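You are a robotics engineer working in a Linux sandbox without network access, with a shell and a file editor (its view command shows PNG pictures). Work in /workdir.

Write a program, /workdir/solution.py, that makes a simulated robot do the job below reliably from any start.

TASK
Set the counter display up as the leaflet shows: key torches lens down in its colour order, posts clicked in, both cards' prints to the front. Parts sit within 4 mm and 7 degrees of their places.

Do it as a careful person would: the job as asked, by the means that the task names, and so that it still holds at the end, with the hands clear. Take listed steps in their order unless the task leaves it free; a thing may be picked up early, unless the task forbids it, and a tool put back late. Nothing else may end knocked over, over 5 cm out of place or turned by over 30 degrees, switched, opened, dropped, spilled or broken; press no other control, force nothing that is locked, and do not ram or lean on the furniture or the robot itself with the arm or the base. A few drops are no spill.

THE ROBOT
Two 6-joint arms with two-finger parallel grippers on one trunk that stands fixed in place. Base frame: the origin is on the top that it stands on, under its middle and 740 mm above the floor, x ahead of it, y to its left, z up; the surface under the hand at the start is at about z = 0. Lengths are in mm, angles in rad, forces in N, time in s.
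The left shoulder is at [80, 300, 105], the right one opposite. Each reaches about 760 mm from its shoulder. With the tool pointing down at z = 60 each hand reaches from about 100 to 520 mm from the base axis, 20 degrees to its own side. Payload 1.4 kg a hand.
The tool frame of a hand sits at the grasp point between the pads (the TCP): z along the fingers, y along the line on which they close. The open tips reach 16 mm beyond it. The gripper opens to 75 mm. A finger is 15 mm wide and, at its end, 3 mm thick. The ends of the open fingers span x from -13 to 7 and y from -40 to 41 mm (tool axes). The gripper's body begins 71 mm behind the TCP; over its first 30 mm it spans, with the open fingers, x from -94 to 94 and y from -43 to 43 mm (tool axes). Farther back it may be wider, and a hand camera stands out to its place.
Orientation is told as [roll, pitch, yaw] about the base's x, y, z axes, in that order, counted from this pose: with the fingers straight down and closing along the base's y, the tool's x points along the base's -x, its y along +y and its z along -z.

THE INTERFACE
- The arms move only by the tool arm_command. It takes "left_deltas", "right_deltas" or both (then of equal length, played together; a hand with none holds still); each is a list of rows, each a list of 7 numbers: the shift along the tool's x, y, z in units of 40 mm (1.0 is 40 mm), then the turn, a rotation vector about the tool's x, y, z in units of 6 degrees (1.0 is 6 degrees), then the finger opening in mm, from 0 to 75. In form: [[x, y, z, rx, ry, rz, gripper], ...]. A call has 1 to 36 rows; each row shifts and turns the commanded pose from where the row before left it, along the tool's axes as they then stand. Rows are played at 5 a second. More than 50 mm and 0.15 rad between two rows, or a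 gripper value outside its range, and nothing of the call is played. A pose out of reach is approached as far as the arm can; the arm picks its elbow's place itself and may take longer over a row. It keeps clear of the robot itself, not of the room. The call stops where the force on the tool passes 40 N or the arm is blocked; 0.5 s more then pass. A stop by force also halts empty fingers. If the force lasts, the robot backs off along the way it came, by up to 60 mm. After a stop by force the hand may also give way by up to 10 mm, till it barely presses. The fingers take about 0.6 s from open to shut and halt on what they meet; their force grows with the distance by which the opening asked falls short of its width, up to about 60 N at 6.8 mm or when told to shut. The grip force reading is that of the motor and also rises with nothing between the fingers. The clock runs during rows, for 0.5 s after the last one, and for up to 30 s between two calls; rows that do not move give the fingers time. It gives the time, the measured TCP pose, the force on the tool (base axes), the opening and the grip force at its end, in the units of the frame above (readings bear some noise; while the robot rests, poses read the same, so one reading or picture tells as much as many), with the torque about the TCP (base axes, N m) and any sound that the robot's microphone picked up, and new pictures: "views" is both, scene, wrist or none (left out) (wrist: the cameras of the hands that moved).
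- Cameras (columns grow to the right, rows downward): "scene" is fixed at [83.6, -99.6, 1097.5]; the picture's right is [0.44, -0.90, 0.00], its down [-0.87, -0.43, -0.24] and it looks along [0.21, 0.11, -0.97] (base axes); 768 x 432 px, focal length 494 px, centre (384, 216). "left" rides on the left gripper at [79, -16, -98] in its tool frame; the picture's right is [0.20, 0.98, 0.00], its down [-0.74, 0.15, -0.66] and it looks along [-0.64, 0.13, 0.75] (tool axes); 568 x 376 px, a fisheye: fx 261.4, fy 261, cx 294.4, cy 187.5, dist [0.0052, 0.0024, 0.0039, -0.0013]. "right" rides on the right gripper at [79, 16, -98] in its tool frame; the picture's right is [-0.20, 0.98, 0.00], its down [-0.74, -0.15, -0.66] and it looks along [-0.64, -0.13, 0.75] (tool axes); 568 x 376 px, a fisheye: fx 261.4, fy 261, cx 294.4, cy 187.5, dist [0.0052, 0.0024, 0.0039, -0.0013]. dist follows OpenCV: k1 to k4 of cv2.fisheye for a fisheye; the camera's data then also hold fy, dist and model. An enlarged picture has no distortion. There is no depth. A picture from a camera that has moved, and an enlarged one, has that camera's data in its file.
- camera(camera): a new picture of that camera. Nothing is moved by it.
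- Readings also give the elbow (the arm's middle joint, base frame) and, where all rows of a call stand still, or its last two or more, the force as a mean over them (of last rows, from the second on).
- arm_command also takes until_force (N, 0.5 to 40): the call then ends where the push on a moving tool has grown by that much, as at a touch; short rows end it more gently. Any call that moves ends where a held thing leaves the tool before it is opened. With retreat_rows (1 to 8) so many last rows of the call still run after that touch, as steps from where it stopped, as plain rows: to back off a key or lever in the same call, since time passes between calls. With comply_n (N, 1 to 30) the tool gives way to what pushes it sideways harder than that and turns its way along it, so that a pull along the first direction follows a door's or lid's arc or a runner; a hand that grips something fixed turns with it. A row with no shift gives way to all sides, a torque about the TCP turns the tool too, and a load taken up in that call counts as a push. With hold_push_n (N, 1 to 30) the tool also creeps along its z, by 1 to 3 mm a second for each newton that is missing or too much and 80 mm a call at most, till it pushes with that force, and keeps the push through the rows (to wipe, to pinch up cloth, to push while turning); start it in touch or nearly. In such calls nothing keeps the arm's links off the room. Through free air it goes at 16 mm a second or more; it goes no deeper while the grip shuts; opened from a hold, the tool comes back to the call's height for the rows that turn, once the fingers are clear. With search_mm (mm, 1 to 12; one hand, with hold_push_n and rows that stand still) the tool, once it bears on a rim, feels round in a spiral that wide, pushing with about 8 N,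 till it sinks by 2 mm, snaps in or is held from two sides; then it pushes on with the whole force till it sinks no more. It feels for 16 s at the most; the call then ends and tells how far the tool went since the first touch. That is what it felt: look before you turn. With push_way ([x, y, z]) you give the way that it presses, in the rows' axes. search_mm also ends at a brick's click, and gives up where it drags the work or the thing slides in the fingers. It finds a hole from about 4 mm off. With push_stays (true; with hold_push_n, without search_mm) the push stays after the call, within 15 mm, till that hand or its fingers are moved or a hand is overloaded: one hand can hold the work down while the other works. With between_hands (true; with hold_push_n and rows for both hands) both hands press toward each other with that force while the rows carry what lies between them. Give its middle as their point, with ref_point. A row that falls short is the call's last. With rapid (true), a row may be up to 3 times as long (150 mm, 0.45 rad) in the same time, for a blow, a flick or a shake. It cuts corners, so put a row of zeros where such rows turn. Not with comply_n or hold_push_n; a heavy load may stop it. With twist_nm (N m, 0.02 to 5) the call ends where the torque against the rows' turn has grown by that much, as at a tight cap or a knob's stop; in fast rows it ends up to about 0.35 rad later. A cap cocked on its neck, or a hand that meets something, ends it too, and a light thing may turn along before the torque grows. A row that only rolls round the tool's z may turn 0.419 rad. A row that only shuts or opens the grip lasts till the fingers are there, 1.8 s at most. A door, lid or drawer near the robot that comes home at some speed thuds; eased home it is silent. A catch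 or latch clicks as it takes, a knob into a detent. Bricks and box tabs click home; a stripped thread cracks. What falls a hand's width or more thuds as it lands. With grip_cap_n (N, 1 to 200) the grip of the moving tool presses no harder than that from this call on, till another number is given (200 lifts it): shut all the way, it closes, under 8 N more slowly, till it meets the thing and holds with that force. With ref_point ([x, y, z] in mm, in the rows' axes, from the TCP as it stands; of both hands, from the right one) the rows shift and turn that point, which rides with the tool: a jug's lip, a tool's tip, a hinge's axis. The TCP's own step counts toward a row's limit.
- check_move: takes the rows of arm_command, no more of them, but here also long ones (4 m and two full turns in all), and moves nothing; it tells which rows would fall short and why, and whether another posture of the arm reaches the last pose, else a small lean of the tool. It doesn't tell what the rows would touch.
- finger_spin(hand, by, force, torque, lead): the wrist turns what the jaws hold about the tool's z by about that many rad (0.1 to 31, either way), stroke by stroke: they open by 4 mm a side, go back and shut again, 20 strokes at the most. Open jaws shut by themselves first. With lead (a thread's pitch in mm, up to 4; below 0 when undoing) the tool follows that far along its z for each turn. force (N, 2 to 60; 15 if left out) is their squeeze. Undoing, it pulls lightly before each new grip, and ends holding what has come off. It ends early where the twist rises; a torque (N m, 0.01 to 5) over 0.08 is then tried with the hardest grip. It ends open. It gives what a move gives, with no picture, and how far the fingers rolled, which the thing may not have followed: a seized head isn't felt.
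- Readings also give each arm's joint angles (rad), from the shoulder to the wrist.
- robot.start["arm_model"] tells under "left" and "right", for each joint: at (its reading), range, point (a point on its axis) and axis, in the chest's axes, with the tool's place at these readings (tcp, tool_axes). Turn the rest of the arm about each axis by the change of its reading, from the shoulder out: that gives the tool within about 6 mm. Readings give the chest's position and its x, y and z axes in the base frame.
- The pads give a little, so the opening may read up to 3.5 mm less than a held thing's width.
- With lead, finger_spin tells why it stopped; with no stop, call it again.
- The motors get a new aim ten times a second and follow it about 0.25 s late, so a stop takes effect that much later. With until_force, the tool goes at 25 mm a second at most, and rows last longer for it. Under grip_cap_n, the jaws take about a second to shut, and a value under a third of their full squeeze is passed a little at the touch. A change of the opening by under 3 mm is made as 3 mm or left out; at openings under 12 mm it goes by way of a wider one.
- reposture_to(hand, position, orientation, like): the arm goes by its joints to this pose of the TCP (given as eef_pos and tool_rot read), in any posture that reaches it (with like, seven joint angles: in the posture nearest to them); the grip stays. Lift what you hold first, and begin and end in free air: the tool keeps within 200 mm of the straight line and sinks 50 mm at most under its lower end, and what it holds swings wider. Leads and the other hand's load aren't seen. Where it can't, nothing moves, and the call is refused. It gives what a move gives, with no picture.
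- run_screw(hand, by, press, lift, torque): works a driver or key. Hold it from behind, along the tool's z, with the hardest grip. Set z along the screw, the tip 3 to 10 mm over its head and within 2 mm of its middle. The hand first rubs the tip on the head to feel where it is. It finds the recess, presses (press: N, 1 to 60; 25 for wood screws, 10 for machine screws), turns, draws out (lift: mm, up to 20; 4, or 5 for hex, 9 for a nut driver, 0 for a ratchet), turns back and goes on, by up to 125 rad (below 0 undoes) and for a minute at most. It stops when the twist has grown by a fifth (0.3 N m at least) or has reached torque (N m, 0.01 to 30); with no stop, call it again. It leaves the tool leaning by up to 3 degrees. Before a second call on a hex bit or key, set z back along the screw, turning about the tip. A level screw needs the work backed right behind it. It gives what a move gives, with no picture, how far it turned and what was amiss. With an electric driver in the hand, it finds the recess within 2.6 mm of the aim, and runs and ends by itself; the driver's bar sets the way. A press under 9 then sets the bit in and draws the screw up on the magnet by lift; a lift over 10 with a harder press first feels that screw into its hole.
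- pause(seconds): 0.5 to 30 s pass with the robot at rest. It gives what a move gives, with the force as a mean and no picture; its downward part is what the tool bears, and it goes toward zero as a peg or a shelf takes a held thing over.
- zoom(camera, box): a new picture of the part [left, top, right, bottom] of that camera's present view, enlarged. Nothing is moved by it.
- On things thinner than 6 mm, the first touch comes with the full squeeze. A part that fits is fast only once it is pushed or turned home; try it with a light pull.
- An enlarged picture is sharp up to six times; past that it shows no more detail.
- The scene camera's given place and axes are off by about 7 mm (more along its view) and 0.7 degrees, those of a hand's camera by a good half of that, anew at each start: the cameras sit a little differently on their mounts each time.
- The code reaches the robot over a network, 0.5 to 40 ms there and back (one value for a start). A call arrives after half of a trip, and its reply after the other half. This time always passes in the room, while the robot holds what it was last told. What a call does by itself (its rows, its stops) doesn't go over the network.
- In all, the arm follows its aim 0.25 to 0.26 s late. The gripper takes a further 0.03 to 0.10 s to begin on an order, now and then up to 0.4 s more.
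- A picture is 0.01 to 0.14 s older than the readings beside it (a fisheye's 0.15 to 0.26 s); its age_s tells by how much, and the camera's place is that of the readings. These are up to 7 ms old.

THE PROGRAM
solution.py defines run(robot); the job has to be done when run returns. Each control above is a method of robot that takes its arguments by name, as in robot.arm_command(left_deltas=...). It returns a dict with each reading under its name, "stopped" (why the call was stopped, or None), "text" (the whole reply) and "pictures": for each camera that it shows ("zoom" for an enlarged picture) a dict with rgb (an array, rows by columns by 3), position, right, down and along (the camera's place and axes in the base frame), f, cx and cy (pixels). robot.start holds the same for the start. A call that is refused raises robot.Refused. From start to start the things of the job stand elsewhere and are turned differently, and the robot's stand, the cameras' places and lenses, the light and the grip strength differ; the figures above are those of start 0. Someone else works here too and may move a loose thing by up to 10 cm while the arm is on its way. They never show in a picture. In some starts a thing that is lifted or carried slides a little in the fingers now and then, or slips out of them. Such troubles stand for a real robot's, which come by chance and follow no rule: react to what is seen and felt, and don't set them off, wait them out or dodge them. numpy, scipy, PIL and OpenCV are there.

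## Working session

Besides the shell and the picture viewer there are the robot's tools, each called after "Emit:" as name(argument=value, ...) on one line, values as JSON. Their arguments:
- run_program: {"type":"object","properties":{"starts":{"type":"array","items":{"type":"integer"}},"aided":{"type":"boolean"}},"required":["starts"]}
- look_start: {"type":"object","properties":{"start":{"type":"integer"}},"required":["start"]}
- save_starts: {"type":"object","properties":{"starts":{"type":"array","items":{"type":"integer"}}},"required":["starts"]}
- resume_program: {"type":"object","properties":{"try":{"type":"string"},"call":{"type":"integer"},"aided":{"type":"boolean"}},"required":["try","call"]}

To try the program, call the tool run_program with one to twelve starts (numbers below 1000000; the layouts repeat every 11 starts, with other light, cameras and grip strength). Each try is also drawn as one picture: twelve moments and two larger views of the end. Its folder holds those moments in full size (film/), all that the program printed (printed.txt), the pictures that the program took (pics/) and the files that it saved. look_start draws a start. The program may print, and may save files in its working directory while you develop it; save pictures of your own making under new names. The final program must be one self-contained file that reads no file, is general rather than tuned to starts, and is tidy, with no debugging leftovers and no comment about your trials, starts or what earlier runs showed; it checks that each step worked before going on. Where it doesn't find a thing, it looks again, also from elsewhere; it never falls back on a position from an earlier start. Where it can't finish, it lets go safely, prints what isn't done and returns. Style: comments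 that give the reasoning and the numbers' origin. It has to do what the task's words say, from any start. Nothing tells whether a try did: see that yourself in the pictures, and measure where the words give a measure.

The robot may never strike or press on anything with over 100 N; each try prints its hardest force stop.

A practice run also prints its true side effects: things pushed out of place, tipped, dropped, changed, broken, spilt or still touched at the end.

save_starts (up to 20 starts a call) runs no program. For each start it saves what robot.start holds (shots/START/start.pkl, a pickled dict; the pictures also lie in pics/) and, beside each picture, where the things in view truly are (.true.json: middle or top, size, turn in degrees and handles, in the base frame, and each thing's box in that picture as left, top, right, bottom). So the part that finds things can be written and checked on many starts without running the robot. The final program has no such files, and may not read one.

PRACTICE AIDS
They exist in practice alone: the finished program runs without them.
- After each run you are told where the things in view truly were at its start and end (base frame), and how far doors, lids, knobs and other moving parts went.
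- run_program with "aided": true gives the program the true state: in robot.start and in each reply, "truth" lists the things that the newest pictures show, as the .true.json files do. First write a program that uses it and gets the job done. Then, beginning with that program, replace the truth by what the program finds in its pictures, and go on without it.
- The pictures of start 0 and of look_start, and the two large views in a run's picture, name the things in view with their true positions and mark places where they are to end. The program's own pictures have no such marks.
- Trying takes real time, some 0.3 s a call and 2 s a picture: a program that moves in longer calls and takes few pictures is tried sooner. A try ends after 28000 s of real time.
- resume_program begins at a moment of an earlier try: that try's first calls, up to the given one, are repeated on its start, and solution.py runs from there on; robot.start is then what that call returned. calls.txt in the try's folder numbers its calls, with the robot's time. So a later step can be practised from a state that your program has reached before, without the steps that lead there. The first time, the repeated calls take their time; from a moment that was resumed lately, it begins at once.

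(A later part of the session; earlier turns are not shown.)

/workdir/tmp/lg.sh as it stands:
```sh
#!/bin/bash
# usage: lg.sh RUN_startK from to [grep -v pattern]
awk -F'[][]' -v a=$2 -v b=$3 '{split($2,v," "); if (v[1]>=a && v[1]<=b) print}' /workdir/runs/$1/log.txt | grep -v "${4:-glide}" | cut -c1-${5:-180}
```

```bash
cd /workdir; cat src/k_job.py src/i_plan.py
```

```text
# ----------------------------------------------------------------------------
# The job
# ----------------------------------------------------------------------------
class Job(Worker):
    def __init__(self, robot):
        super().__init__(robot)
        self.leaflet, self.rack, self.base = self.add(LEAFLET), self.add(RACK), self.add(BASE)
        self.tall_step, self.low_step = self.add(TALL_STEP), self.add(LOW_STEP)
        self.torches = [self.add(kind) for kind in 2 * list(TORCHES.values())]
        self.caps = [self.add(CAP), self.add(CAP)]
        self.posts, self.header, self.price = [self.add(POST), self.add(POST)], self.add(HEADER), self.add(PRICE)
        for thing, x, y, depth in ((self.posts[0], -100, 0, 20), (self.posts[1], 100, 0, 20), (self.header, 0, 52, 14), (self.price, 0, 0, 10)):
            # The posts stand upright on their feet; a card may lean by 5 degrees in its slot.
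            foot, leaning = shift(x, y, RACK_TOP), np.array([1, 1, 1, 1 if x else 2, 1, 1])
            thing.put(foot, spread(0.3, 0.05, 0.4, 0.2) * leaning, spread(0.5, 0.3, 1.3, 0.5) * leaning, self.rack, foot)
            thing.seat = Seat(self.rack, thing.home, depth)
        self.order, self.places = None, []

    def survey(self):
        for hand in self.hands.values():
            hand.rise()
            self.calibrate(hand)
            hand.park()
        loose = [thing for thing in self.things if thing.parent is None]
        unsure = [self.low_step, self.tall_step] + self.torches + self.caps
        self.find_all(loose)
        # An arm's errors come apart only in views from several postures.
        for hand in 2 * [self.left, self.right]:
            points = np.array([thing.centre for thing in loose])
            with contextlib.suppress(NoWay):
                self.move_to_see([hand], points, self.random.uniform(0.2, 1, len(loose)), (220, 380))
                self.take_bearings(hand, 3)
        # A print may pass for a small part when it is seen from one place, but hardly from a second one.
        for _ in range(3):
            with contextlib.suppress(Trouble):
                self.look_over(unsure)
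            unsure = [thing for thing in unsure if not thing.known]
            self.find_all(loose)

    def find_all(self, things):
        self.search(things)
        # Other work begins some way to the left of the job's things.
        self.far_left = max(self.leaflet.centre[1] + 420, max(thing.centre[1] for thing in things) + 130)

    def read_leaflet(self):
        readings, hand = [], None
        for attempt in range(12):
            order = colour_order(self.close_view(hand, [Fixture(LEAFLET.sketch, self.leaflet.pose)], 25), self.leaflet)
            if order and order in readings:
                self.order = order
                self.places = self.seats()
                return
            readings.append(order)
            if attempt % 4 == 3:
                self.lose(self.leaflet)
                self.search([self.leaflet])
            points, inward = apply(self.leaflet.pose, LEAFLET_DISCS), (self.leaflet.pose @ LEAFLET_LEAN)[:3, 1]
            with contextlib.suppress(NoWay):
                hand = self.move_to_see(self.hands.values(), points, np.ones(8), (200, 450), lambda along: along @ inward)
                self.wide_view(hand)
        raise Trouble("the leaflet's colours could not be read twice alike")

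    def base_costs(self, poses, foot, small):
        """What the base costs at these poses: for the work of the arm with that foot, and for want of room.

        An arm reaches all seats well with the base 320 mm off and turned 65 degrees from facing it: the fingers
        have to lean along the header card to get high enough, and the wrist leans outward much better than aside."""
        out = poses[:, :3, 3] - foot
        facing = np.arccos((unit(out) * poses[:, :3, 1]).sum(1).clip(-1, 1)) / DEG
        work = ((norm(out, axis=1) - 320) / 40) ** 2 + ((facing - 65) / 12) ** 2
        work += ((-np.sign(foot[1]) * np.arctan2(out[:, 1], out[:, 0]) / DEG - 20) / 25) ** 2
        # The hand leans toward the same end of the header card at the rack as at the base.
        at_rack = unit(self.rack.pose[:3, 3] - foot) @ self.rack.pose[:3, 0]
        work += 20 * np.minimum(0, (unit(out) * poses[:, :3, 0]).sum(1) * at_rack) ** 2
        # The hand needs room round the display. A part nearer than 40 mm is cleared away, at a price.
        crowding = shortfall(room(BASE, poses, self.thing_blocks([self.base] + small)), 25, 130)
        crowding += shortfall(room(BASE, poses, self.fixed_blocks()), 15, 50)
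        gaps = np.array([room(BASE, poses, thing.blocks()) for thing in small])
        return work, crowding + np.minimum(shortfall(gaps, 40, 75), 4).sum(0)

    def place_base(self):
        """Brings the base to a good place for the arm that is nearer to the rack."""
        foot = min((hand.local[:3, 3] for hand in self.hands.values()), key=lambda foot: norm(foot - self.rack.centre))
        random, n = self.random, 1500
        reach, bearing = random.normal(325, 50, n), -np.sign(foot[1]) * random.uniform(-20, 75, n) * DEG
        yaws = bearing + (random.choice((-1, 1), n) * random.normal(65, 16, n) - 90) * DEG
        places = on_table(foot[0] + reach * np.cos(bearing), foot[1] + reach * np.sin(bearing), yaws)
        small = [self.low_step, self.tall_step] + self.torches + self.caps
        for attempt in range(12):
            try:
                self.put_all_down()
                self.search([self.base] + small)
                work, crowding = self.base_costs(places, foot, small)
                # One grasp may not turn the base far enough, so a place may also serve as a stage on the way.
                onward = np.where(np.cos(yaws[:, None] - yaws) > 0.6, work + crowding, np.inf).min(1) + 4 + attempt
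                costs = np.minimum(work + crowding, onward + crowding / 2)
                cost, *move = self.best_move(self.base, places, costs, 0.2 * attempt)
                stay = not cost < np.sum(self.base_costs(self.base.pose[None], foot, small)) - 1.5 - 0.5 * attempt
                goal = self.base.pose if stay else move[2]
                in_the_way = [thing for thing in small if room(BASE, goal[None], thing.blocks())[0] < 40]
                if in_the_way:
                    self.clear_away(random.choice(in_the_way), placed(goal, BASE.blocks), 0.2 * attempt)
                elif stay:
                    return
                else:
                    self.move(self.base, *move)
            except Trouble as trouble:
                self.recover(trouble)

    def seats(self):
        """The seats in the leaflet's order, each with the parts that fit it."""
        # The low step goes first: beside the tall one there would be no room for a finger.
        seats = [(Seat(self.base, shift(0, y, BASE_TOP), 4.8), [step]) for step, y in ((self.low_step, -29.1), (self.tall_step, 20.9))]
        for (step, x), colour in zip(itertools.product((self.tall_step, self.low_step), CUPS), self.order):
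            seats.append((Seat(step, shift(x, 0, step.shape.box[-1, 2] - CUP_DEPTH), CUP_DEPTH),
                          [torch for torch in self.torches if torch.kind is TORCHES[colour]]))
        sockets = [Seat(self.base, shift(x, 59.05, BASE_TOP), 20, catch=2) for x in (-100, 100)]
        seats += [(socket, [post]) for socket, post in zip(sockets, self.posts)]
        seats.append((Seat(self.base, shift(0, 59.05, BASE_TOP + GROOVE_FOOT), POST_LENGTH - GROOVE_FOOT, self.posts), [self.header]))
        seats += [(Seat(post, shift(z=POST_LENGTH - CAP_DEPTH), CAP_DEPTH), self.caps) for post in self.posts]
        return seats + [(Seat(self.base, shift(0, -63.2, BASE_TOP), 9.7), [self.price])]

    def fill(self, seat, parts):
        free = [part for part in parts if part.seat is seat] or [part for part in parts if part.seat is None or part.parent is self.rack]
        part = min(free, key=lambda part: norm(part.centre - seat.pose[:3, 3]) - 1000 * isinstance(part.parent, Hand))
        if part in (self.header, self.price) and part.parent is self.rack:
            self.draw_rack_near()
        self.bring(part, seat)

    def draw_rack_near(self):
        """A card is taken with the fingers in its plane, which shortens the reach; if need be the rack is drawn nearer."""
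        seats = {parts[0]: seat for seat, parts in self.places if parts[0] in (self.header, self.price)}
        for attempt in range(5):
            try:
                self.put_all_down()
                self.search([self.rack])
                x, y, yaw = self.random.normal((-50, 0, 0), (50, 50, 0.35), (800, 3)).T
                places = shift(*self.rack.pose[:2, 3]) @ on_table(x, y, yaw) @ turn(z=yaw_of(self.rack.pose))
                costs = np.zeros(len(places) + 1)
                for other in [other for other in seats if other.parent is self.rack]:
                    plan = Plan(self, other, without=[self.rack])
                    plan.aim_for(seats[other])
                    poses = np.array([self.rack.pose, *places]) @ other.local
                    # A grasp in which the card can't be set in still leaves the dearer way by the other hand.
                    costs += np.min([(plan.taking(hand, poses) + np.minimum(plan.finish[hand], 25)).min(1)
                                     for hand in self.hands.values()], 0)
                if costs[0] < min(costs.min() + 5, 14 + 8 * attempt):
                    break
                gaps = room(RACK, places, self.fixed_blocks() + self.thing_blocks([self.rack]))
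                costs = costs[1:] + shortfall(gaps, 12, 50) + np.hypot(x, y) / 50 + np.abs(yaw) * 3
                self.move(self.rack, *self.best_move(self.rack, places, costs, 0.7 * attempt)[1:])
            except Trouble as trouble:
                self.recover(trouble)

    def return_rack(self):
        if self.rack not in self.origins:
            return
        home = self.origins[self.rack]
        for attempt in range(6):
            try:
                self.put_all_down()
                self.search([self.rack])
                distance, angle = apart(self.rack.pose, home)
                if distance < 25 and angle < 12 * DEG:
                    return
                x, y, yaw = self.random.normal(0, (8, 8, 0.05), (100, 3)).T
                self.move(self.rack, *self.best_move(self.rack, home @ on_table(x, y, yaw), np.hypot(x, y) / 5, 0.7 * attempt)[1:])
            except Trouble as trouble:
                self.recover(trouble)
        raise Trouble("the rack is not back in its place")

    def undone(self, places, distance=4, angle=7):
        return [parts[0].name for seat, parts in places if not any(seat.holds(part, distance, angle) for part in parts)]

    def complete(self, places):
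        """Fills the seats in their order, then looks them all over, since a finger may have brushed an earlier part."""
        for _ in range(4):
            for seat, parts in places:
                self.fill(seat, parts)
            try:
                self.look_over([part for seat, parts in places for part in parts if part.seat is seat])
                if not self.undone(places, 3, 5):
                    return
            except Trouble as trouble:
                self.recover(trouble)

    def work(self):
        self.survey()
        self.read_leaflet()
        self.place_base()
        # The torches are looked over while the posts and the header card don't yet bar the way to them.
        self.complete(self.places[:10])
        try:
            for seat, parts in self.places[10:]:
                self.fill(seat, parts)
        finally:
            self.return_rack()
        self.complete(self.places)

    def withdraw(self):
        """Leaves both hands empty and clear of the work."""
        for step in (self.put_all_down, self.left.park, self.right.park):
            for _ in range(3):
                try:
                    step()
                    break
                except Trouble as trouble:
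                    self.recover(trouble)


def run(robot):
    job = Job(robot)
    try:
        job.work()
    except Trouble as trouble:
        print(f"Stopped: {trouble}.")
    job.withdraw()
    undone = job.undone(job.places) if job.places else ["all parts"]
    print("Not in place: " + ", ".join(undone) if undone else "The display is set up.")
# ----------------------------------------------------------------------------
# Choosing hands and grasps
# ----------------------------------------------------------------------------
class Seat:
    """Where a part belongs: its pose on a parent, how deep it goes in there, other parts that guide it, and
    how high above its place a catch holds it till it is pressed."""

    def __init__(self, parent, local, depth, guides=(), catch=0.0):
        self.parent, self.local, self.depth, self.guides, self.catch = parent, local, depth, guides, catch
        self.clicked = False

    @property
    def pose(self):
        return self.parent.pose @ self.local

    def miss(self, thing):
        """How far a thing's middle and its turn are off."""
        middle = shift(*thing.shape.centre)
        return min((apart(self.pose @ twin @ middle, thing.pose @ middle) for twin in thing.kind.twins), key=lambda m: m[1])

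    def receive(self, thing):
        slack = CAUGHT if self.catch else SPUN if thing.shape.smooth else LIFTED
        spun = yaw_of(inv(self.pose) @ thing.pose) * thing.shape.smooth
        thing.put(self.pose @ shift(z=self.catch * (not self.clicked)) @ turn(z=spun), slack / 2, slack, self.parent)
        thing.seat = self

    def holds(self, thing, distance, angle):
        fast = self.clicked or not self.catch
        return thing.seat is self and thing.known and fast and all(np.less(self.miss(thing), (distance, angle * DEG)))


def shortfall(value, least, ample):
    """A cost that is 0 from ample on, grows to 4 at least, and bars what lies under that."""
    return np.where(value > least, 4 * (np.maximum(ample - value, 0) / (ample - least)) ** 2, np.inf)


def room(kind, poses, blocks):
    """The gap between a thing at these poses and some blocks, up to 150 mm."""
    return Obstacles(blocks, -np.inf).clearance(apply(poses, kind.points), 0, 150)


class Plan:
    """The next step that brings a thing toward its seat.

    Working back from the seat, it keeps for each hand and grasp the cost of finishing and the step that begins
    it: setting the thing in, handing it over, or laying it on the table to take it anew. A torch lies on the
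    flats by which it has to be set in, and many parts lie out of the reach of the hand that sets them.
    After a failure, chance costs up to whim keep it from trying the same again."""

    def __init__(self, cell, thing, whim=0.0, without=()):
        self.cell, self.thing, self.whim = cell, thing, whim
        self.holder = thing.parent if isinstance(thing.parent, Hand) else None
        self.grasps = thing.kind.grasps + (thing.kind.makeshifts if self.holder is None else [self.holder.grasp()])
        self.tools, self.widths, self.openings, costs = map(np.array, zip(*self.grasps))
        self.blocks = cell.fixed_blocks() + cell.thing_blocks([thing, *without])
        self.obstacles = Obstacles(self.blocks)
        own = Obstacles(placed(inv(thing.pose), [b for member in cell.group(thing) for b in member.blocks()]), -np.inf)
        self.costs = {}
        for hand in cell.hands.values():
            gaps = np.minimum(hand.hand_clearance(self.tools, own, self.openings, True),
                              hand.hand_clearance(self.tools, own, self.widths + 8, True))
            self.costs[hand] = np.where(gaps > 1, costs + whim * cell.random.random(len(costs)), np.inf)
            if self.holder:
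                self.costs[hand][-1] = 0 if hand is self.holder else np.inf

    def access(self, hand, poses, lift, openings):
        """What it costs to have the thing at each pose in each grasp, and lifted from there (poses x grasps)."""
        tools = np.asarray(poses)[:, None] @ self.tools
        able = np.isfinite(self.costs[hand]) & (apply(tools, (-44, 0, -100))[..., 2] > 50)
        q = hand.posture(np.array([tools[able], moved(tools[able], lift * Z)]))
        costs, openings = shortfall(leeway(q).min(0), 0.03, 0.25), np.broadcast_to(openings, able.shape)[able]
        for refused in hand.refusals:
            costs += 8 * (np.abs(q[0] - refused).max(1) < 0.2)
        reached = np.flatnonzero(np.isfinite(costs))
        for k in np.array_split(reached, range(1000, len(reached), 1000)) if len(reached) else ():
            costs[k] += shortfall(np.minimum(hand.clearance(q[0, k], self.obstacles, openings[k], True),
                                             hand.clearance(q[1, k], self.obstacles, openings[k]) + 1), 0.8, 6)
        result = np.full(able.shape, np.inf)
        result[able] = costs
        return result + self.whim * self.cell.random.random((len(result), 1))

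    def taking(self, hand, poses, lift=30):
        return self.access(hand, poses, lift, self.openings) + self.costs[hand]

    def leaving(self, hand, poses, lift=30):
        return self.access(hand, poses, lift, released(self.widths))

    def picking(self, hand):
        """What each grasp costs where the thing is now. Where room is short, the fingers open less."""
        poses, lift = [self.thing.pose], self.thing.seat.depth + 15 if self.thing.seat else 30
        return np.minimum(self.taking(hand, poses, lift), self.leaving(hand, poses, lift) + self.costs[hand] + 3)[0]

    def weakness(self, hand, poses):
        """A cost for the grasps in which the hand can't press hard on the thing at these poses."""
        q = np.nan_to_num(hand.posture(np.asarray(poses)[:, None] @ self.tools))
        return (46 - hand.strength(q, poses[0][:3, 3])) / 6

    def offer(self, hand, costs, step):
        """Keeps the best of some ways to finish (ways x grasps) where they beat the ones known."""
        for grasp in np.flatnonzero(costs.min(0) < self.finish[hand]):
            way = costs[:, grasp].argmin()
            self.finish[hand][grasp], self.steps[hand][grasp] = costs[way, grasp], step(way)

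    def handovers(self, giver, taker, wanted):
        """Tries poses in the air between the arms, for the taker's best grasps and the giver's wanted ones."""
        random, worth = self.cell.random, self.finish[taker] + self.costs[taker]
        if not (wanted.any() and np.isfinite(worth).any()):
            return
        tools = moved(np.tile(np.eye(4), (2500, 1, 1)), random.uniform((150, -110, 90), (340, 110, 210), (2500, 3)))
        tools[:, :3, :3] = Rotation.from_quat(random.normal(size=(2500, 4))).as_matrix()
        back = shift(*40 * FINGER_BACK)
        costs = shortfall(leeway(taker.posture(np.array([tools, tools @ back]))).min(0), 0.05, 0.3)
        tools, costs = tools[np.isfinite(costs)], costs[np.isfinite(costs)]
        for second in [k for k in np.argsort(worth)[:8] if np.isfinite(worth[k])]:
            hand = Obstacles(placed(self.tools[second], taker.hand_blocks(self.openings[second])), -np.inf)
            pair = shortfall(giver.hand_clearance(self.tools, hand, released(self.widths), True), 3, 12)
            firsts, poses = np.flatnonzero(np.isfinite(pair) & wanted), tools @ inv(self.tools[second])
            held = poses[:, None] @ self.tools[firsts]
            q = giver.posture(np.array([held, held @ back]))
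            total = np.full((len(poses), len(self.tools)), np.inf)
            total[:, firsts] = shortfall(leeway(q).min(0), 0.05, 0.3) + costs[:, None] + pair[firsts] + worth[second] + 4
            # The rest of the arms is checked only for the best few poses of each grasp.
            checked = np.full(total.shape, np.inf)
            for k, first in enumerate(firsts):
                best = [way for way in np.argsort(total[:, first])[:6] if total[way, first] < self.finish[giver][first]]
                if best:
                    gaps = np.minimum(giver.clearance(q[0, best, k], self.obstacles, 75),
                                      taker.clearance(taker.posture(tools[best]), self.obstacles, 75))
                    checked[best, first] = total[best, first] + shortfall(gaps, 15, 35)
            self.offer(giver, checked, lambda way: ("hand over", poses[way], self.grasps[second]))

    def set_downs(self):
        """Tries free places on the table, in each rest in which the thing is no more than twice as high as wide."""
        kind, random, finish = self.thing.kind, self.cell.random, {hand: costs.copy() for hand, costs in self.finish.items()}
        for rest, oddness in zip(kind.rests, kind.oddness):
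            size = np.ptp(apply(rest, kind.shape.box), axis=0)
            if size[2] > 2 * size[:2].min():
                continue
            x, y, yaw = random.uniform((150, -450, 0), (470, 450, 2 * np.pi), (900, 3)).T
            poses = on_table(x, y, yaw) @ shift(*-apply(rest, kind.shape.centre)[:2]) @ rest
            costs = shortfall(room(kind, poses, self.blocks), 20, 55) + 10 * oddness + 6
            best = np.argsort(costs)[:min(200, np.isfinite(costs).sum())]
            if len(best):
                poses, costs = poses[best], costs[best]
                costs += np.min([(self.taking(hand, poses) + finish[hand]).min(1) for hand in finish], 0)
                for hand in finish:
                    self.offer(hand, self.leaving(hand, poses) + costs[:, None], lambda way: ("lay down", poses[way]))

    def aim_for(self, seat):
        """Begins with the grasps in which a hand can set the thing in directly."""
        twins, flats = self.thing.kind.twins, self.thing.kind.flats
        unsteady = np.zeros(len(self.tools)) if flats is None else 30.0 * (np.abs(self.tools[:, :3, 1] @ flats) < 0.9)
        if self.holder:
            unsteady[-1] += 6 * self.holder.failures
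        self.finish, self.steps = {hand: np.full(len(self.tools), np.inf) for hand in self.costs}, {hand: {} for hand in self.costs}
        for hand in self.costs:
            poses = [seat.pose @ twin for twin in twins]
            costs = self.leaving(hand, poses, seat.depth + 12) + unsteady + (self.weakness(hand, poses) if seat.catch else 0)
            self.offer(hand, costs, lambda way: ("set in", seat, twins[way]))

    def next_step(self, seat):
        """The hand, and what it is to do: (hand, "take", grasp) or the step that begins the cheapest finish."""
        thing, hands = self.thing, list(self.costs)
        if self.holder:
            begin = {hand: np.r_[np.full(len(self.tools) - 1, np.inf), self.costs[hand][-1]] for hand in hands}
        else:
            begin = {hand: self.picking(hand) for hand in hands}
        # A makeshift is worth following up only if it reaches the thing where it is now.
        for hand in hands:
            self.costs[hand][(np.arange(len(self.tools)) >= len(thing.kind.grasps)) & np.isinf(begin[hand])] = np.inf
        self.aim_for(seat)
        # Each round lets the thing change hands or grasps once more; that is worth it only while the way is dear.
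        for limit in (7, 16, 26, np.inf):
            hand = min(hands, key=lambda hand: (begin[hand] + self.finish[hand]).min())
            grasp = (begin[hand] + self.finish[hand]).argmin()
            self.cost = begin[hand][grasp] + self.finish[hand][grasp]
            if self.cost < limit:
                return (hand, *(self.steps[hand][grasp] if self.holder else ("take", self.grasps[grasp])))
            if limit < 20:
                for giver, taker in (hands, hands[::-1]):
                    self.handovers(giver, taker, np.isfinite(begin[giver] if limit < 10 else self.costs[giver]))
            if 10 < limit < np.inf:
                self.set_downs()
        raise NoWay(f"no grasp brings the {thing.name} to its place")
```

```bash
cd /workdir; cat src/h_cell.py; tmp/lg.sh 038_start148 76 100 "glide\|stops so far" 170 | head -90
```

```text
# ----------------------------------------------------------------------------
# The work place: what stands where, and looking at it
# ----------------------------------------------------------------------------
# Each picture of a hand's camera seems to be taken from a slightly different place, since no shape is exact.
# With that in the belief, a picture tells mainly how the things in it lie to each other.
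PICTURE_ERROR = spread(0.5, 0.7, 0.1, 0.1)


class Cell:
    def __init__(self, robot):
        self.robot, self.belief, self.random = robot, Belief(), np.random.default_rng(0)
        self.hands = {side: Hand(self, side, robot.start) for side in ("left", "right")}
        self.left, self.right = self.hands.values()
        self.lenses = robot.start["pictures"]
        self.scene_camera = Frame(self.belief, camera_in(self.lenses["scene"]), spread(7, 12, 0.7, 0.7))
        for side, hand in self.hands.items():
            hand.camera = Frame(self.belief, inv(hand.aim) @ camera_in(self.lenses[side]), spread(4, 4, 0.5, 0.5), hand)
        for hand in self.hands.values():
            hand.lens = Frame(self.belief, np.eye(4), PICTURE_ERROR, hand.camera)
        self.things, self.lost, self.origins, self.tints, self.snapped, self.stirred = [], {}, {}, {}, False, False
        # The room's side wall can be as near as 180 mm to the right arm, but the hand starts clear of it.
        self.side_wall, self.far_left = min(-440, self.right.pose[1, 3] - 120), None

    def add(self, kind):
        self.things.append(Thing(self.belief, kind))
        return self.things[-1]

    def call(self, control, **arguments):
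        try:
            reply = getattr(self.robot, control)(**arguments)
        except self.robot.Refused as refusal:
            raise Trouble(f"{control} was refused: {refusal}") from refusal
        for hand in self.hands.values():
            if control != "zoom":
                hand.take(reply)
        self.stirred = control == "arm_command"
        self.snapped |= any("heard" in line and ("snap" in line or "click" in line) for line in reply.get("text", "").splitlines())
        return reply

    def other(self, hand):
        return self.left if hand is self.right else self.right

    def group(self, thing):
        """The thing, and all that stands on it."""
        return [thing] + [other for other in self.things if other is not thing and other.found and other.rides_on(thing)]

    def lose(self, thing):
        """Till the thing is found again, the hands keep over all places within 100 mm of where it was."""
        points = np.vstack([apply(member.pose, member.shape.box) for member in self.group(thing)])
        reach, top = norm(points[:, :2] - thing.centre[:2], axis=1).max() + 100, np.ptp(points[:, 2])
        self.lost[thing] = (shift(*thing.centre[:2], top / 2), np.array([reach, reach, top / 2, reach]))
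        for member in self.group(thing):
            member.doubt(self.belief.P, 1)
        thing.put(thing.pose, NUDGED, NUDGED)
        thing.found = False

    def fixed_blocks(self):
        """The pole between the arms with its foot and head, the arms' feet, and the walls (the back one 680 mm off or more)."""
        blocks = [block((-60, 38), (-40, 40), (0, 1000), 40), block((-66, 66), (-66, 66), (0, 50), 66),
                  block((-300, 60), (-110, 110), (430, 1000)), block((680, 900), (-1500, 1500), (0, 1500)),
                  block((-500, 900), (self.side_wall - 200, self.side_wall), (0, 1500))]
        for hand in self.hands.values():
            blocks += placed(hand.local, [block((-38, 38), (-102, 102), (0, 8)), block((-40, 40), (-40, 40), (0, 70), 40)])
        if self.far_left is None:
            # Till they are found, the rack's posts and the leaflet may stand anywhere in these two zones.
            return blocks + [block((300, 700), (-900, 1200), (0, 165)), block((500, 700), (-900, 1200), (0, 290))]
        # Beyond the job's things lies other work: low parts, and a leaflet of its own behind them.
        return blocks + [block((100, 700), (self.far_left, 1500), (0, 60)), block((460, 700), (self.far_left, 1500), (0, 290))]

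    def thing_blocks(self, without=()):
        return [b for thing in self.things if thing.known and not any(thing.rides_on(w) for w in without)
                for b in thing.blocks()] + [zone for thing, zone in self.lost.items() if not thing.found]

    def obstacles(self, hand, transit=False, more=()):
        """All that a hand may meet. On its way it keeps over the height of a lying part, which may have moved."""
        return Obstacles(self.fixed_blocks() + self.thing_blocks([hand]) + self.other(hand).blocks() + list(more), 35 if transit else 0)

    def bodies(self):
        return [thing for thing in self.things if thing.known] + self.left.bodies() + self.right.bodies() + [Fixture(POLE_SHAPE, np.eye(4))]

    def view(self, hand, points):
        """An enlarged picture of these points from a hand's camera, or with None from the scene camera."""
        camera, name = (hand.camera, hand.side) if hand else (self.scene_camera, "scene")
        lens, c = self.lenses[name], apply(inv(camera.pose), points)
        size = np.array(lens["rgb"].shape[1::-1])
        off_axis = np.arctan2(norm(c[:, :2], axis=1), c[:, 2])
        # The fisheye's radius is its angle to within 1 %. Beyond 50 degrees a flat picture is stretched too much.
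        radius = np.minimum(off_axis, 50 * DEG) if hand else np.tan(np.minimum(off_axis, 60 * DEG))
        uv = unit(c[:, :2]) * radius[:, None] * lens["f"] + [lens["cx"], lens["cy"]]
        low, high = uv.min(0).clip(0, size), uv.max(0).clip(0, size)
        half = np.maximum((high - low) / 2 + 6, 32)
        middle = (low + high) / 2
        corners = np.r_[(middle - half).clip(0, size - 40), (middle + half).clip(40, size)]
        # A picture is up to 0.26 s old, and the arm ends its move as much later than its last row.
        if self.stirred:
            time.sleep(0.4)
        picture = self.call("zoom", camera=name, box=[int(v) for v in corners])["pictures"]["zoom"]
        if hand:
            # The picture tells where the camera was read, and so where the arm had crept to by then.
            hand.read(camera_in(picture) @ inv(camera.home))
            self.belief.fade(hand.lens.part, 0.0, np.diag(PICTURE_ERROR ** 2))
        return View(picture, hand.lens if hand else camera, self.bodies(), self.tints.get(name, 0.0))

    def close_view(self, hand, things, margin=12):
        points = np.vstack([apply(thing.pose, thing.shape.box) for thing in things])
        return self.view(hand, (points[:, None] + margin * np.vstack([np.eye(3), -np.eye(3)])).reshape(-1, 3))

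    def wide_view(self, hand, points=None):
        """A view of much of the table, from which the camera's colour cast is learnt."""
        view = self.view(hand, apply(hand.camera.pose, box((-1, 1), (-1, 1), [0.8])) if points is None else points)
        tint = tint_of(view)
        if tint is not None:
            view.tint = self.tints[hand.side if hand else "scene"] = tint
        return view

    def calibrate(self, hand):
        """Finds how the camera truly sits on the hand, from the hand's own fingers."""
        reading = pose_in(self.call("pause", seconds=0.5), hand.side)
        picture = self.call("zoom", camera=hand.side, box=[150, 100, 430, 376])["pictures"]["zoom"]
        hand.camera.home = inv(reading) @ camera_in(picture)
        view = View(picture, hand.camera, hand.bodies())
        fit = Fit(view, view.scene[:2], self.belief.P).seek()
        if fit.match > GOOD_MATCH:
            fit.accept()
        return fit.match > GOOD_MATCH

    def follow(self, view, things, least=0.0):
        """Corrects the belief about a thing, and others that stand on it, by a view. Tells whether they are there,
        for which their edges and half their colours may have to come to some least share."""
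        first, fits = things[0], []
        # The arm that holds it, or else the one that looks, may be off too, unless this view has just shown it true.
        arms = [hand for hand in self.hands.values() if first.rides_on(hand) != view.camera.rides_on(hand)
                and (first.rides_on(hand) or not view.anchored)]
        # It is sought ever farther off; a farther place has to fit clearly better.
        for slack, enough in ((0, 0.86), (1, 0.8), (3, 0)):
            P = self.belief.P.copy()
            for frame in arms + things:
                frame.doubt(P, slack)
            fit = Fit(view, things, P).seek(4 if slack else 2)
            fits.append((fit.worth - 0.05 * len(fits), fit))
            if fit.worth > enough - 0.1 * first.shape.smooth:
                break
        fit = max(fits, key=lambda fit: fit[0])[1]
        # A step that is taken to lie one cup along from where it is still meets two thirds of its edges.
        if first.kind in STEPS and fit.match < 0.86:
            along, pitch = np.arange(len(fit.x)) == first.part.start, CUPS[1] - CUPS[0]
            rivals = [Fit(view, things, fit.P + np.diag(along * pitch ** 2)) for _ in range(2)]
            for rival, by in zip(rivals, (pitch, -pitch)):
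                rival.refine(fit.x + along * by, (4, 2.5, 1.5, 0.8))
            fit = max([fit] + rivals, key=lambda rival: rival.match + 0.08 * (rival is fit))
        # A smooth thing has only its outline, for part of which other edges may pass, so its colour has to show too.
        if fit.match < GOOD_MATCH or fit.surprise > 40 or (first.shape.smooth and fit.match < 0.85 and colour_match(fit) < 0.25):
            return False
        if least and fit.match + colour_match(fit) / 2 < least:
            return False
        fit.accept()
        view.anchored = True
        return True

    def viewpoints(self, hand, points, weights, distances, favour, avoid):
        """Free postures that show many of the points, the best first, each with its worth."""
        n, random = 8000, self.random
        along = unit(random.normal(size=(n, 3)) - 0.8 * Z)
        eyes = points[random.choice(len(points), n, p=weights / weights.sum())] - along * random.uniform(*distances, (n, 1))
        cameras = from_axes(unit(np.cross(along, random.normal(size=(n, 3)))), along, eyes)
        # The fingers fill the picture's lower part, so the camera aims 10 degrees beyond the points.
        cameras = cameras @ turn(x=-10 * DEG)
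        q = hand.posture(cameras @ inv(hand.camera.local))
        keep = leeway(q) > 0.08
        q, cameras, along = q[keep], cameras[keep], along[keep]
        seen = apply(inv(cameras), points)
        inside = (np.abs(seen[..., :2]).max(2) < 0.6 * seen[..., 2]) & (norm(seen, axis=2) < 1.5 * distances[1])
        liking = (1 - 0.08 * norm(q - hand.q, axis=1)) * (1 if favour is None else favour(along))
        best, obstacles = [], self.obstacles(hand, True, avoid)
        for some in np.array_split(np.argsort(-(inside @ weights) * liking), 8):
            if len(some) and len(best) < 25:
                best += list(some[hand.clearance(q[some], obstacles, hand.opening, load=hand.load()) > 25])
        scene = [thing for thing in self.things if thing.known and not thing.rides_on(hand)] + self.other(hand).bodies()
        scene.append(Fixture(POLE_SHAPE, np.eye(4)))
        result = []
        for k in best[:25]:
            tool = cameras[k] @ inv(hand.camera.local)
            eye = Eye(Fixture(None, cameras[k]), 300, 0)
            own = [Fixture(body.shape, tool @ body.local) for body in hand.bodies()[:3]]
            shows = inside[k] & (eye.cast(eye.pixels(points), scene + own)[0] > seen[k, :, 2] - 30)
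            result.append((shows @ weights * liking[k], q[k]))
        return sorted(result, key=lambda r: -r[0])

    def move_to_see(self, hands, points, weights, distances, favour=None, avoid=()):
        """Takes one of the hands to where its camera shows the points, and returns it; favour rates the ways of looking."""
        options = [(*option, hand) for hand in hands for option in self.viewpoints(hand, points, weights, distances, favour, avoid)[:3]]
        for worth, q, hand in sorted(options, key=lambda option: -option[0]):
            if worth > 0:
                try:
                    hand.travel(q)
                    return hand
                except NoWay:
                    continue
        raise NoWay("no free place to look from")

    def in_sight(self, hand, thing):
        """The share of the thing that a hand's camera, or the scene camera, should have before it, unhidden."""
        eye, points = Eye(hand.camera if hand else self.scene_camera, 300, 0), apply(thing.pose, thing.kind.points)
        seen = apply(inv(eye.camera.pose), points)
        depth = eye.cast(eye.pixels(points), [body for body in self.bodies() if body not in self.group(thing)])[0]
        return np.mean((np.abs(seen[:, :2]).max(1) < 0.8 * seen[:, 2]) & (depth > seen[:, 2] - 15))

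    def discover(self, hand, view, things, attempt):
        """Seeks in a wide view those of the things that are not known, and looks closer at the likeliest spots.
        In later attempts it asks for less. Returns the kinds and spots that remain in doubt."""
        pixels, doubtful = pixel_grid((0, 0), view.size - 1, 2), []
        missing = {thing.kind: thing for thing in things if not thing.known}
        colours = new_colours(view, pixels, (), any(thing.fell for thing in missing.values()))
        spots = [(*resting_poses(view, self.group(thing), spot)[0][:2], kind)
                 for kind, thing in missing.items() for spot in blobs(view, thing, colours, pixels)[:8]]
        # The leaflet and the rack come first, since their prints resemble the parts; else the best match gets a spot.
        for score, pose, kind in sorted(spots, key=lambda spot: -spot[0] - (spot[2] in (LEAFLET, RACK))):
            thing = next((thing for thing in things if thing.kind is kind and not thing.known), None)
            spot = apply(pose, kind.sketch.centre)
            if thing is None or score < (0.05 if thing.fell else 0.25 if attempt < 4 else 0.12):
                continue
            # A fallen thing is first sought only near where it fell.
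            if thing.fell and attempt < 9 and norm(spot - self.lost[thing][0][:3, 3]) > 300:
                continue
            # What is known explains a spot, and so does the foot of the leaflet's stand.
            known = [other for other in self.things if other.known]
            if view.cast(view.pixels([spot]), known)[1][0] >= 0 and not thing.fell or any(
                    other.kind is LEAFLET and room(kind, pose[None], other.blocks())[0] < -20 for other in known):
                continue
            there = [Fixture(member.kind.sketch, pose @ inv(thing.pose) @ member.pose) for member in self.group(thing)]
            rivals = [other for other in things if not other.known and (other is thing or {kind, other.kind} == set(STEPS))]
            # From high above one step passes for the other, or for one that is upside down, so a hand has to look.
            if hand is None and kind in STEPS and (thing.fell or len(rivals) > 1) or recognise(
                    self.close_view(hand, there, 25), [self.group(other) for other in rivals], spot, thing.fell * (BEYOND_CHANCE - attempt / 100)):
                doubtful.append((kind, spot))
        return doubtful

    def take_bearings(self, hand, most):
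        """Calibrates an arm on the largest few known things that its camera has in sight."""
        loose = [thing for thing in self.things if thing.known and thing.parent is None and thing.kind is not LEAFLET
                 and self.in_sight(hand, thing) > 0.5]
        for thing in sorted(loose, key=lambda thing: -norm(thing.shape.box[-1]) / norm(thing.centre - hand.camera.pose[:3, 3]))[:most]:
            group = self.group(thing)
            self.follow(self.close_view(hand, group, 30), group)

    def uncover(self, points, weights):
        """Turns the free arms so that they hide as little as they can of the points from the scene camera."""
        eye = self.scene_camera.pose[:3, 3]
        for hand in [hand for hand in self.hands.values() if hand.held is None]:
            q = np.array([hand.q] + [(swing, lean, *hand.rest[2:]) for swing in np.arange(-1.2, 1.3, 0.3) for lean in (-0.65, -0.3, 0)])
            frames = hand.frames_at(q)
            centres = np.concatenate([hand.link_centres(frames), apply(frames[6], hand.OUTLIERS)], 1)
            hidden = (norm(np.cross(centres[:, :, None] - eye, unit(points - eye)), axis=3) < 80).any(1) @ weights
            hidden[1:] += 0.02 * weights.sum() + np.where(hand.clearance(q[1:], self.obstacles(hand, True), hand.opening) > 25, 0, np.inf)
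            if hidden.argmin():
                hand.travel(q[hidden.argmin()])

    def oversight(self, hand, view, points):
        """The chance that a thing at each of these points on the table would have been missed in a view."""
        pixels = view.pixels(points)
        owner = view.cast(pixels, view.scene)[1]
        chance = np.array([0.9 if body not in self.things else 0.35 if body.kind is LEAFLET else 0.15 for body in view.scene] + [0.35])[owner]
        chance[(owner < 0) & (colours_at(view, pixels[None])[0] == NAMES.index("table"))] = 0.15
        if hand:
            chance = np.maximum(chance, np.clip(norm(points - view.camera.pose[:3, 3], axis=1) / 300 - 1.5, 0, 1))
        return np.where(view.holds(pixels, 30), chance, 1)

    def search(self, things, hands_first=False):
        """Finds things by the scene camera and the free hands' cameras in turn, each time looking where none has yet."""
        points = box(np.arange(20, 640, 40), np.arange(TABLE_TOP[0, 1] + 70, self.far_left or 720, 40), [10])

        def around(spot, radius):
            return np.exp(-(norm(points - spot, axis=1) / radius) ** 2)

        reach = np.min([norm(points - hand.local[:3, 3], axis=1) for hand in self.hands.values()], 0)
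        weights, hints, followed = np.where((reach > 80) & (reach < 620), 0.01, 0.001), [], []
        weights += sum(around(self.lost[thing][0][:3, 3], 110) for thing in things if thing in self.lost)
        for attempt in range(2 * hands_first, 27):
            missing = [thing for thing in things if not thing.known]
            if not missing:
                return
            if attempt == 11 and any(thing.kind in STEPS for thing in missing):
                # It may have been taken for the other step.
                for step in [thing for thing in self.things if thing.kind in STEPS and thing.known and thing.parent is None]:
                    self.lose(step)
            known = [thing.centre for thing in self.things if thing.known]
            hints = [(kind, spot) for kind, spot in hints if any(thing.kind is kind for thing in missing)
                     and all(norm(spot - centre) > 40 for centre in known) and sum(norm(spot - other) < 60 for other in followed) < 2]
            # The job's things lie near each other.
            likely = weights * (0.2 + np.max([0 * weights] + [around(centre, 250) for centre in known], 0))
            try:
                if attempt % 3 == 0 or attempt == 1:
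                    self.uncover(points, likely)
                    hand, zones = None, [box((0, 620), (y - 300, y + 300), (0, 100)) for y in (-400, 50, 500)]
                else:
                    if hints:
                        followed.append(hints.pop(0)[1])
                        likely = around(followed[-1], 80)
                    hand, zones = self.move_to_see([hand for hand in self.hands.values() if hand.held is None], points, likely, (260, 480)), [None]
                    self.take_bearings(hand, 2)
            except NoWay:
                weights = np.sqrt(weights * weights.max())
                continue
            missed = 1
            for zone in zones:
                view = self.wide_view(hand, zone)
                hints += self.discover(hand, view, missing, attempt)
                missed = np.minimum(missed, self.oversight(hand, view, points))
            # A thing is made out best where all of it shows, so a point's worst neighbour counts too.
            weights *= np.sqrt(missed * [missed[norm(points - point, axis=1) < 60].max() for point in points])
            if self.far_left is None:
                # The job's things stand clear of the side wall, the rack by 310 mm or more.
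                self.side_wall = min([self.side_wall] + [thing.centre[1] - (310 if thing.kind is RACK else 180) for thing in things if thing.known])
        missing = [thing for thing in things if not thing.known]
        for thing in missing:
            # What was known once and can't be found as it lay may have been knocked over.
            thing.fell = thing in self.lost
        if missing:
            raise Trouble("not found: " + ", ".join(thing.name for thing in missing))
[76 c146 403s]   fit left base match 0.83 surprise 0 n 251 moved 0.5/0.0
[76 c146 403s]   fit left base match 0.83 surprise 0 n 254 moved 0.4/0.1
[76 c146 404s]   fit left low step match 0.84 surprise 2 n 289 moved 0.5/0.1
[76 c146 404s]   fit left low step match 0.83 surprise 0 n 285 moved 1.0/0.5
[77 c147 406s]   fit right base match 0.89 surprise 0 n 445 moved 0.5/0.0
[77 c147 406s]   fit right low step match 0.90 surprise 1 n 330 moved 0.4/0.0
[77 c149 408s] < lower True
[77 c149 408s] > let_go right
[78 c153 412s]   fit left base match 0.81 surprise 0 n 293 moved 0.4/0.0
[78 c153 413s]   fit left base match 0.81 surprise 0 n 292 moved 0.6/0.1
[78 c153 414s]   fit left low step match 0.90 surprise 3 n 295 moved 0.6/0.5
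[79 c154 416s]   fit right base match 0.86 surprise 1 n 295 moved 0.8/0.1
[79 c154 417s]   fit right base match 0.88 surprise 0 n 293 moved 0.8/0.1
[79 c154 417s]   fit right low step match 0.87 surprise 1 n 384 moved 0.2/0.2
[79 c154 417s] STATE 154
[79 c154 417s] DONE low step miss 0.5 0.4 vs truth [-1.9  2.1 -0.7] yaw -179.8 tilt 0
[79 c154 419s] PLAN tall step right take cost 0.0 at (346 -539 0 | 0 -0 83) (3 0 30 | 180 12 0)
[79 c154 419s] > take right tall step
[79 c154 419s] > grip right tall step
[80 c156 424s]   fit right tall step match 0.88 surprise 1 n 373 moved 1.5/0.1
[81 c158 427s]   fit right tall step match 0.89 surprise 0 n 366 moved 0.6/0.1
[81 c161 430s]   >> arm_command stopped in row 5 (right hand): the held thing left the tool; the commanded pose is now the measured one ['stopped in row 5 (right hand): t
[81 c161 430s] < take TROUBLE the tall step has left the right hand
[81 c161 430s] SAY the tall step has left the right hand; trying again
[81 c161 430s] > lose tall step
[88 c171 452s]   fit right rack++++ match 0.88 surprise 1 n 1545 moved 0.9/0.2
[93 c178 468s]   fit right rack++++ match 0.89 surprise 1 n 1560 moved 1.3/0.2
[95 c181 474s]   fit right rack++++ match 0.93 surprise 2 n 1483 moved 2.2/0.5
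[97 c183 481s]   rec right tall step [ 348. -498.   24.] False  
```

```bash
cd /workdir; tmp/lg.sh 038_start148 97 260 "glide\|stops so far\|fit right rack\|fit left rack\|fit left base\|fit right base" 150 | head -90; ls runs/038_start148 runs/038_start148/film
```

```text
[97 c183 481s]   rec right tall step [ 348. -498.   24.] False  
[103 c190 499s]   rec right tall step [ 359. -454.   24.] False  
[104 c191 519s]   rec right tall step [ 310. -321.   20.] False  
[105 c193 528s]   fit right purple torch match 0.95 surprise 1 n 428 moved 1.2/0.2
[106 c194 529s]   fit right green torch match 0.95 surprise 1 n 385 moved 0.7/0.1
[112 c203 567s]   rec right tall step [ 290. -420.   24.] False  
[113 c205 577s]   fit right green torch match 0.94 surprise 0 n 252 moved 0.9/0.2
[114 c206 578s]   fit right red torch match 0.76 surprise 0 n 422 moved 0.7/0.1
[121 c216 604s]   rec right tall step [ 312. -525.   24.] False  
[122 c217 606s]   rec right tall step [  40. -179.   24.] False  
[126 c222 620s]   fit right cap match 0.91 surprise 0 n 255 moved 0.1/0.1
[128 c224 629s]   rec right tall step [514. 798.  24.] False  
[129 c225 632s]   rec right tall step [266. 618.  23.] False  
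[134 c234 657s]   fit left cap match 0.84 surprise 3 n 274 moved 3.6/0.4
[134 c234 657s]   fit left cap match 0.83 surprise 1 n 275 moved 3.5/0.4
[135 c235 659s]   fit left cap match 0.88 surprise 1 n 288 moved 1.1/0.1
[143 c245 698s]   fit left cap match 0.96 surprise 1 n 422 moved 1.1/0.3
[145 c248 705s]   fit left cap match 0.97 surprise 2 n 272 moved 2.6/0.4
[146 c249 706s]   fit left cap match 0.95 surprise 1 n 274 moved 1.2/0.2
[148 c251 713s]   rec left tall step [-6. 38. 20.] False  
[152 c256 726s]   fit right red torch match 0.95 surprise 2 n 358 moved 2.0/0.3
[153 c257 727s]   fit right cap match 0.42 surprise 1 n 318 moved 1.0/0.1
[153 c257 727s]   fit right cap match 0.42 surprise 0 n 317 moved 1.3/0.0
[153 c257 727s]   fit right cap match 0.43 surprise 0 n 316 moved 1.6/0.0
[153 c257 727s]   UNSEEN cap
[155 c259 737s]   rec right tall step [108.  21.  20.] False  
[156 c262 748s]   fit left cap match 0.95 surprise 1 n 301 moved 1.3/0.2
[157 c263 749s] SAY not found: tall step; trying again
[161 c268 800s]   rec right tall step [ 290. -347.   23.] False  
[169 c281 841s]   rec right tall step [ 264. -417.   24.] False  
[175 c290 863s]   fit right red torch match 0.93 surprise 0 n 272 moved 0.5/0.1
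[176 c291 864s]   fit right cap match 0.82 surprise 0 n 297 moved 0.7/0.1
[176 c291 864s]   fit right cap match 0.82 surprise 0 n 297 moved 0.7/0.1
[181 c298 885s]   fit right yellow torch match 0.03 surprise 0 n 282 moved 0.3/0.0
[181 c298 885s]   fit right yellow torch match 0.07 surprise 3 n 269 moved 8.5/1.4
[181 c298 886s]   fit right yellow torch match 0.37 surprise 7 n 247 moved 33.2/8.7
[181 c298 886s]   UNSEEN yellow torch
[182 c299 888s]   fit right green torch match 0.53 surprise 1 n 444 moved 1.8/0.2
[182 c299 889s]   fit right green torch match 0.78 surprise 4 n 439 moved 6.9/8.0
[184 c301 897s]   rec right tall step [128. -60.  20.] False  
[185 c302 904s]   rec right tall step [-49. 278.  24.] False  
[186 c303 909s]   rec right tall step [489. 775.  20.] False  
[186 c304 917s]   >> arm_command None ['the right upper arm leant on something, up to 7 N']
[192 c312 938s]   fit right red torch match 0.38 surprise 0 n 253 moved 1.0/0.1
[192 c312 939s]   fit right red torch match 0.37 surprise 0 n 254 moved 1.0/1.6
[192 c312 940s]   fit right red torch match 0.38 surprise 0 n 250 moved 1.2/1.7
[192 c312 940s]   UNSEEN red torch
[193 c313 941s]   fit right purple torch match 0.97 surprise 0 n 370 moved 1.1/0.1
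[195 c315 946s]   rec right tall step [ -9. 224.  24.] False  
[196 c316 953s]   rec right tall step [558. 737.  20.] False  
[197 c317 963s]   rec right tall step [518. 800.  20.] False  
[198 c319 971s]   fit right red torch match 0.36 surprise 0 n 368 moved 1.1/0.2
[198 c319 972s]   fit right red torch match 0.37 surprise 2 n 406 moved 2.1/5.6
[198 c319 973s]   fit right red torch match 0.34 surprise 0 n 403 moved 2.6/4.6
[198 c319 973s]   UNSEEN red torch
[199 c320 975s]   fit right cap match 0.91 surprise 0 n 269 moved 0.8/0.1
[201 c322 985s]   rec right tall step [89.  0. 24.] False  
[202 c323 998s]   rec right tall step [161.  18.  24.] False  
[203 c324 1001s]   rec right tall step [277. 656.  24.] False  
[207 c330 1020s]   fit right red torch match 0.98 surprise 0 n 325 moved 0.9/0.2
[208 c331 1021s]   fit right cap match 0.36 surprise 1 n 296 moved 0.8/0.0
[208 c331 1022s]   fit right cap match 0.36 surprise 0 n 296 moved 0.9/0.2
[208 c331 1023s]   fit right cap match 0.35 surprise 0 n 297 moved 0.9/0.1
[208 c331 1023s]   UNSEEN cap
[210 c334 1029s]   fit right cap match 0.88 surprise 5 n 318 moved 3.6/0.5
[211 c335 1030s]   fit right cap match 0.32 surprise 1 n 273 moved 0.8/0.1
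[211 c335 1031s]   fit right cap match 0.33 surprise 0 n 272 moved 1.0/0.5
[211 c335 1031s]   fit right cap match 0.34 surprise 0 n 268 moved 2.2/0.6
[211 c335 1031s]   UNSEEN cap
[213 c337 1037s]   rec right tall step [ -45. -205.   20.] False  
[214 c338 1044s]   rec right tall step [155. -78.  24.] False  
[221 c347 1074s]   rec right tall step [ 306. -424.   23.] True match 0.88 colour 0.95 (295 -423 -0 | -0 -0 -2)
[221 c347 1074s] > look_over
[222 c349 1077s]   fit right tall step match 0.87 surprise 0 n 367 moved 0.2/0.1
[222 c349 1079s] PLAN tall step right take cost 3.3 at (295 -422 -0 | -0 -0 -2) (22 3 52 | 180 12 120)
[222 c349 1079s] > take right tall step
[222 c349 1079s] > grip right tall step
[223 c351 1082s]   fit right tall step match 0.90 surprise 0 n 412 moved 0.3/0.1
[224 c353 1084s]   fit right tall step match 0.92 surprise 0 n 400 moved 0.1/0.1
[225 c360 1089s]   fit right tall step match 0.87 surprise 0 n 318 moved 0.7/0.6
[225 c360 1089s] STATE 360
[225 c360 1089s] PLAN tall step right set in cost 0.1 at (294 -421 27 | -0 0 -2) 
[225 c360 1089s] > set_in right
[227 c363 1097s]   fit right tall step match 0.56 surprise 0 n 370 moved 0.4/0.1
[227 c363 1098s]   fit right tall step match 0.90 surprise 1 n 373 moved 2.1/2.8
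[227 c364 1099s] > second_eye right
[227 c365 1110s] > lower right
[228 c367 1114s]   fit left tall step match 0.91 surprise 6 n 287 moved 2.8/0.3
[229 c368 1118s]   fit right tall step match 0.66 surprise 1 n 329 moved 0.4/0.1
[229 c368 1118s]   fit right tall step match 0.87 surprise 1 n 329 moved 2.1/0.2
runs/038_start148:
calls.txt
film
film.png
log.txt
look
pics
printed.txt
snap
solution.py
start.pkl
state

runs/038_start148/film:
00_0s.png
01_66s.png
02_100s.png
03_166s.png
04_275s.png
05_426s.png
06_604s.png
07_829s.png
08_1029s.png
09_1277s.png
10_1496s.png
11_1839s.png
```

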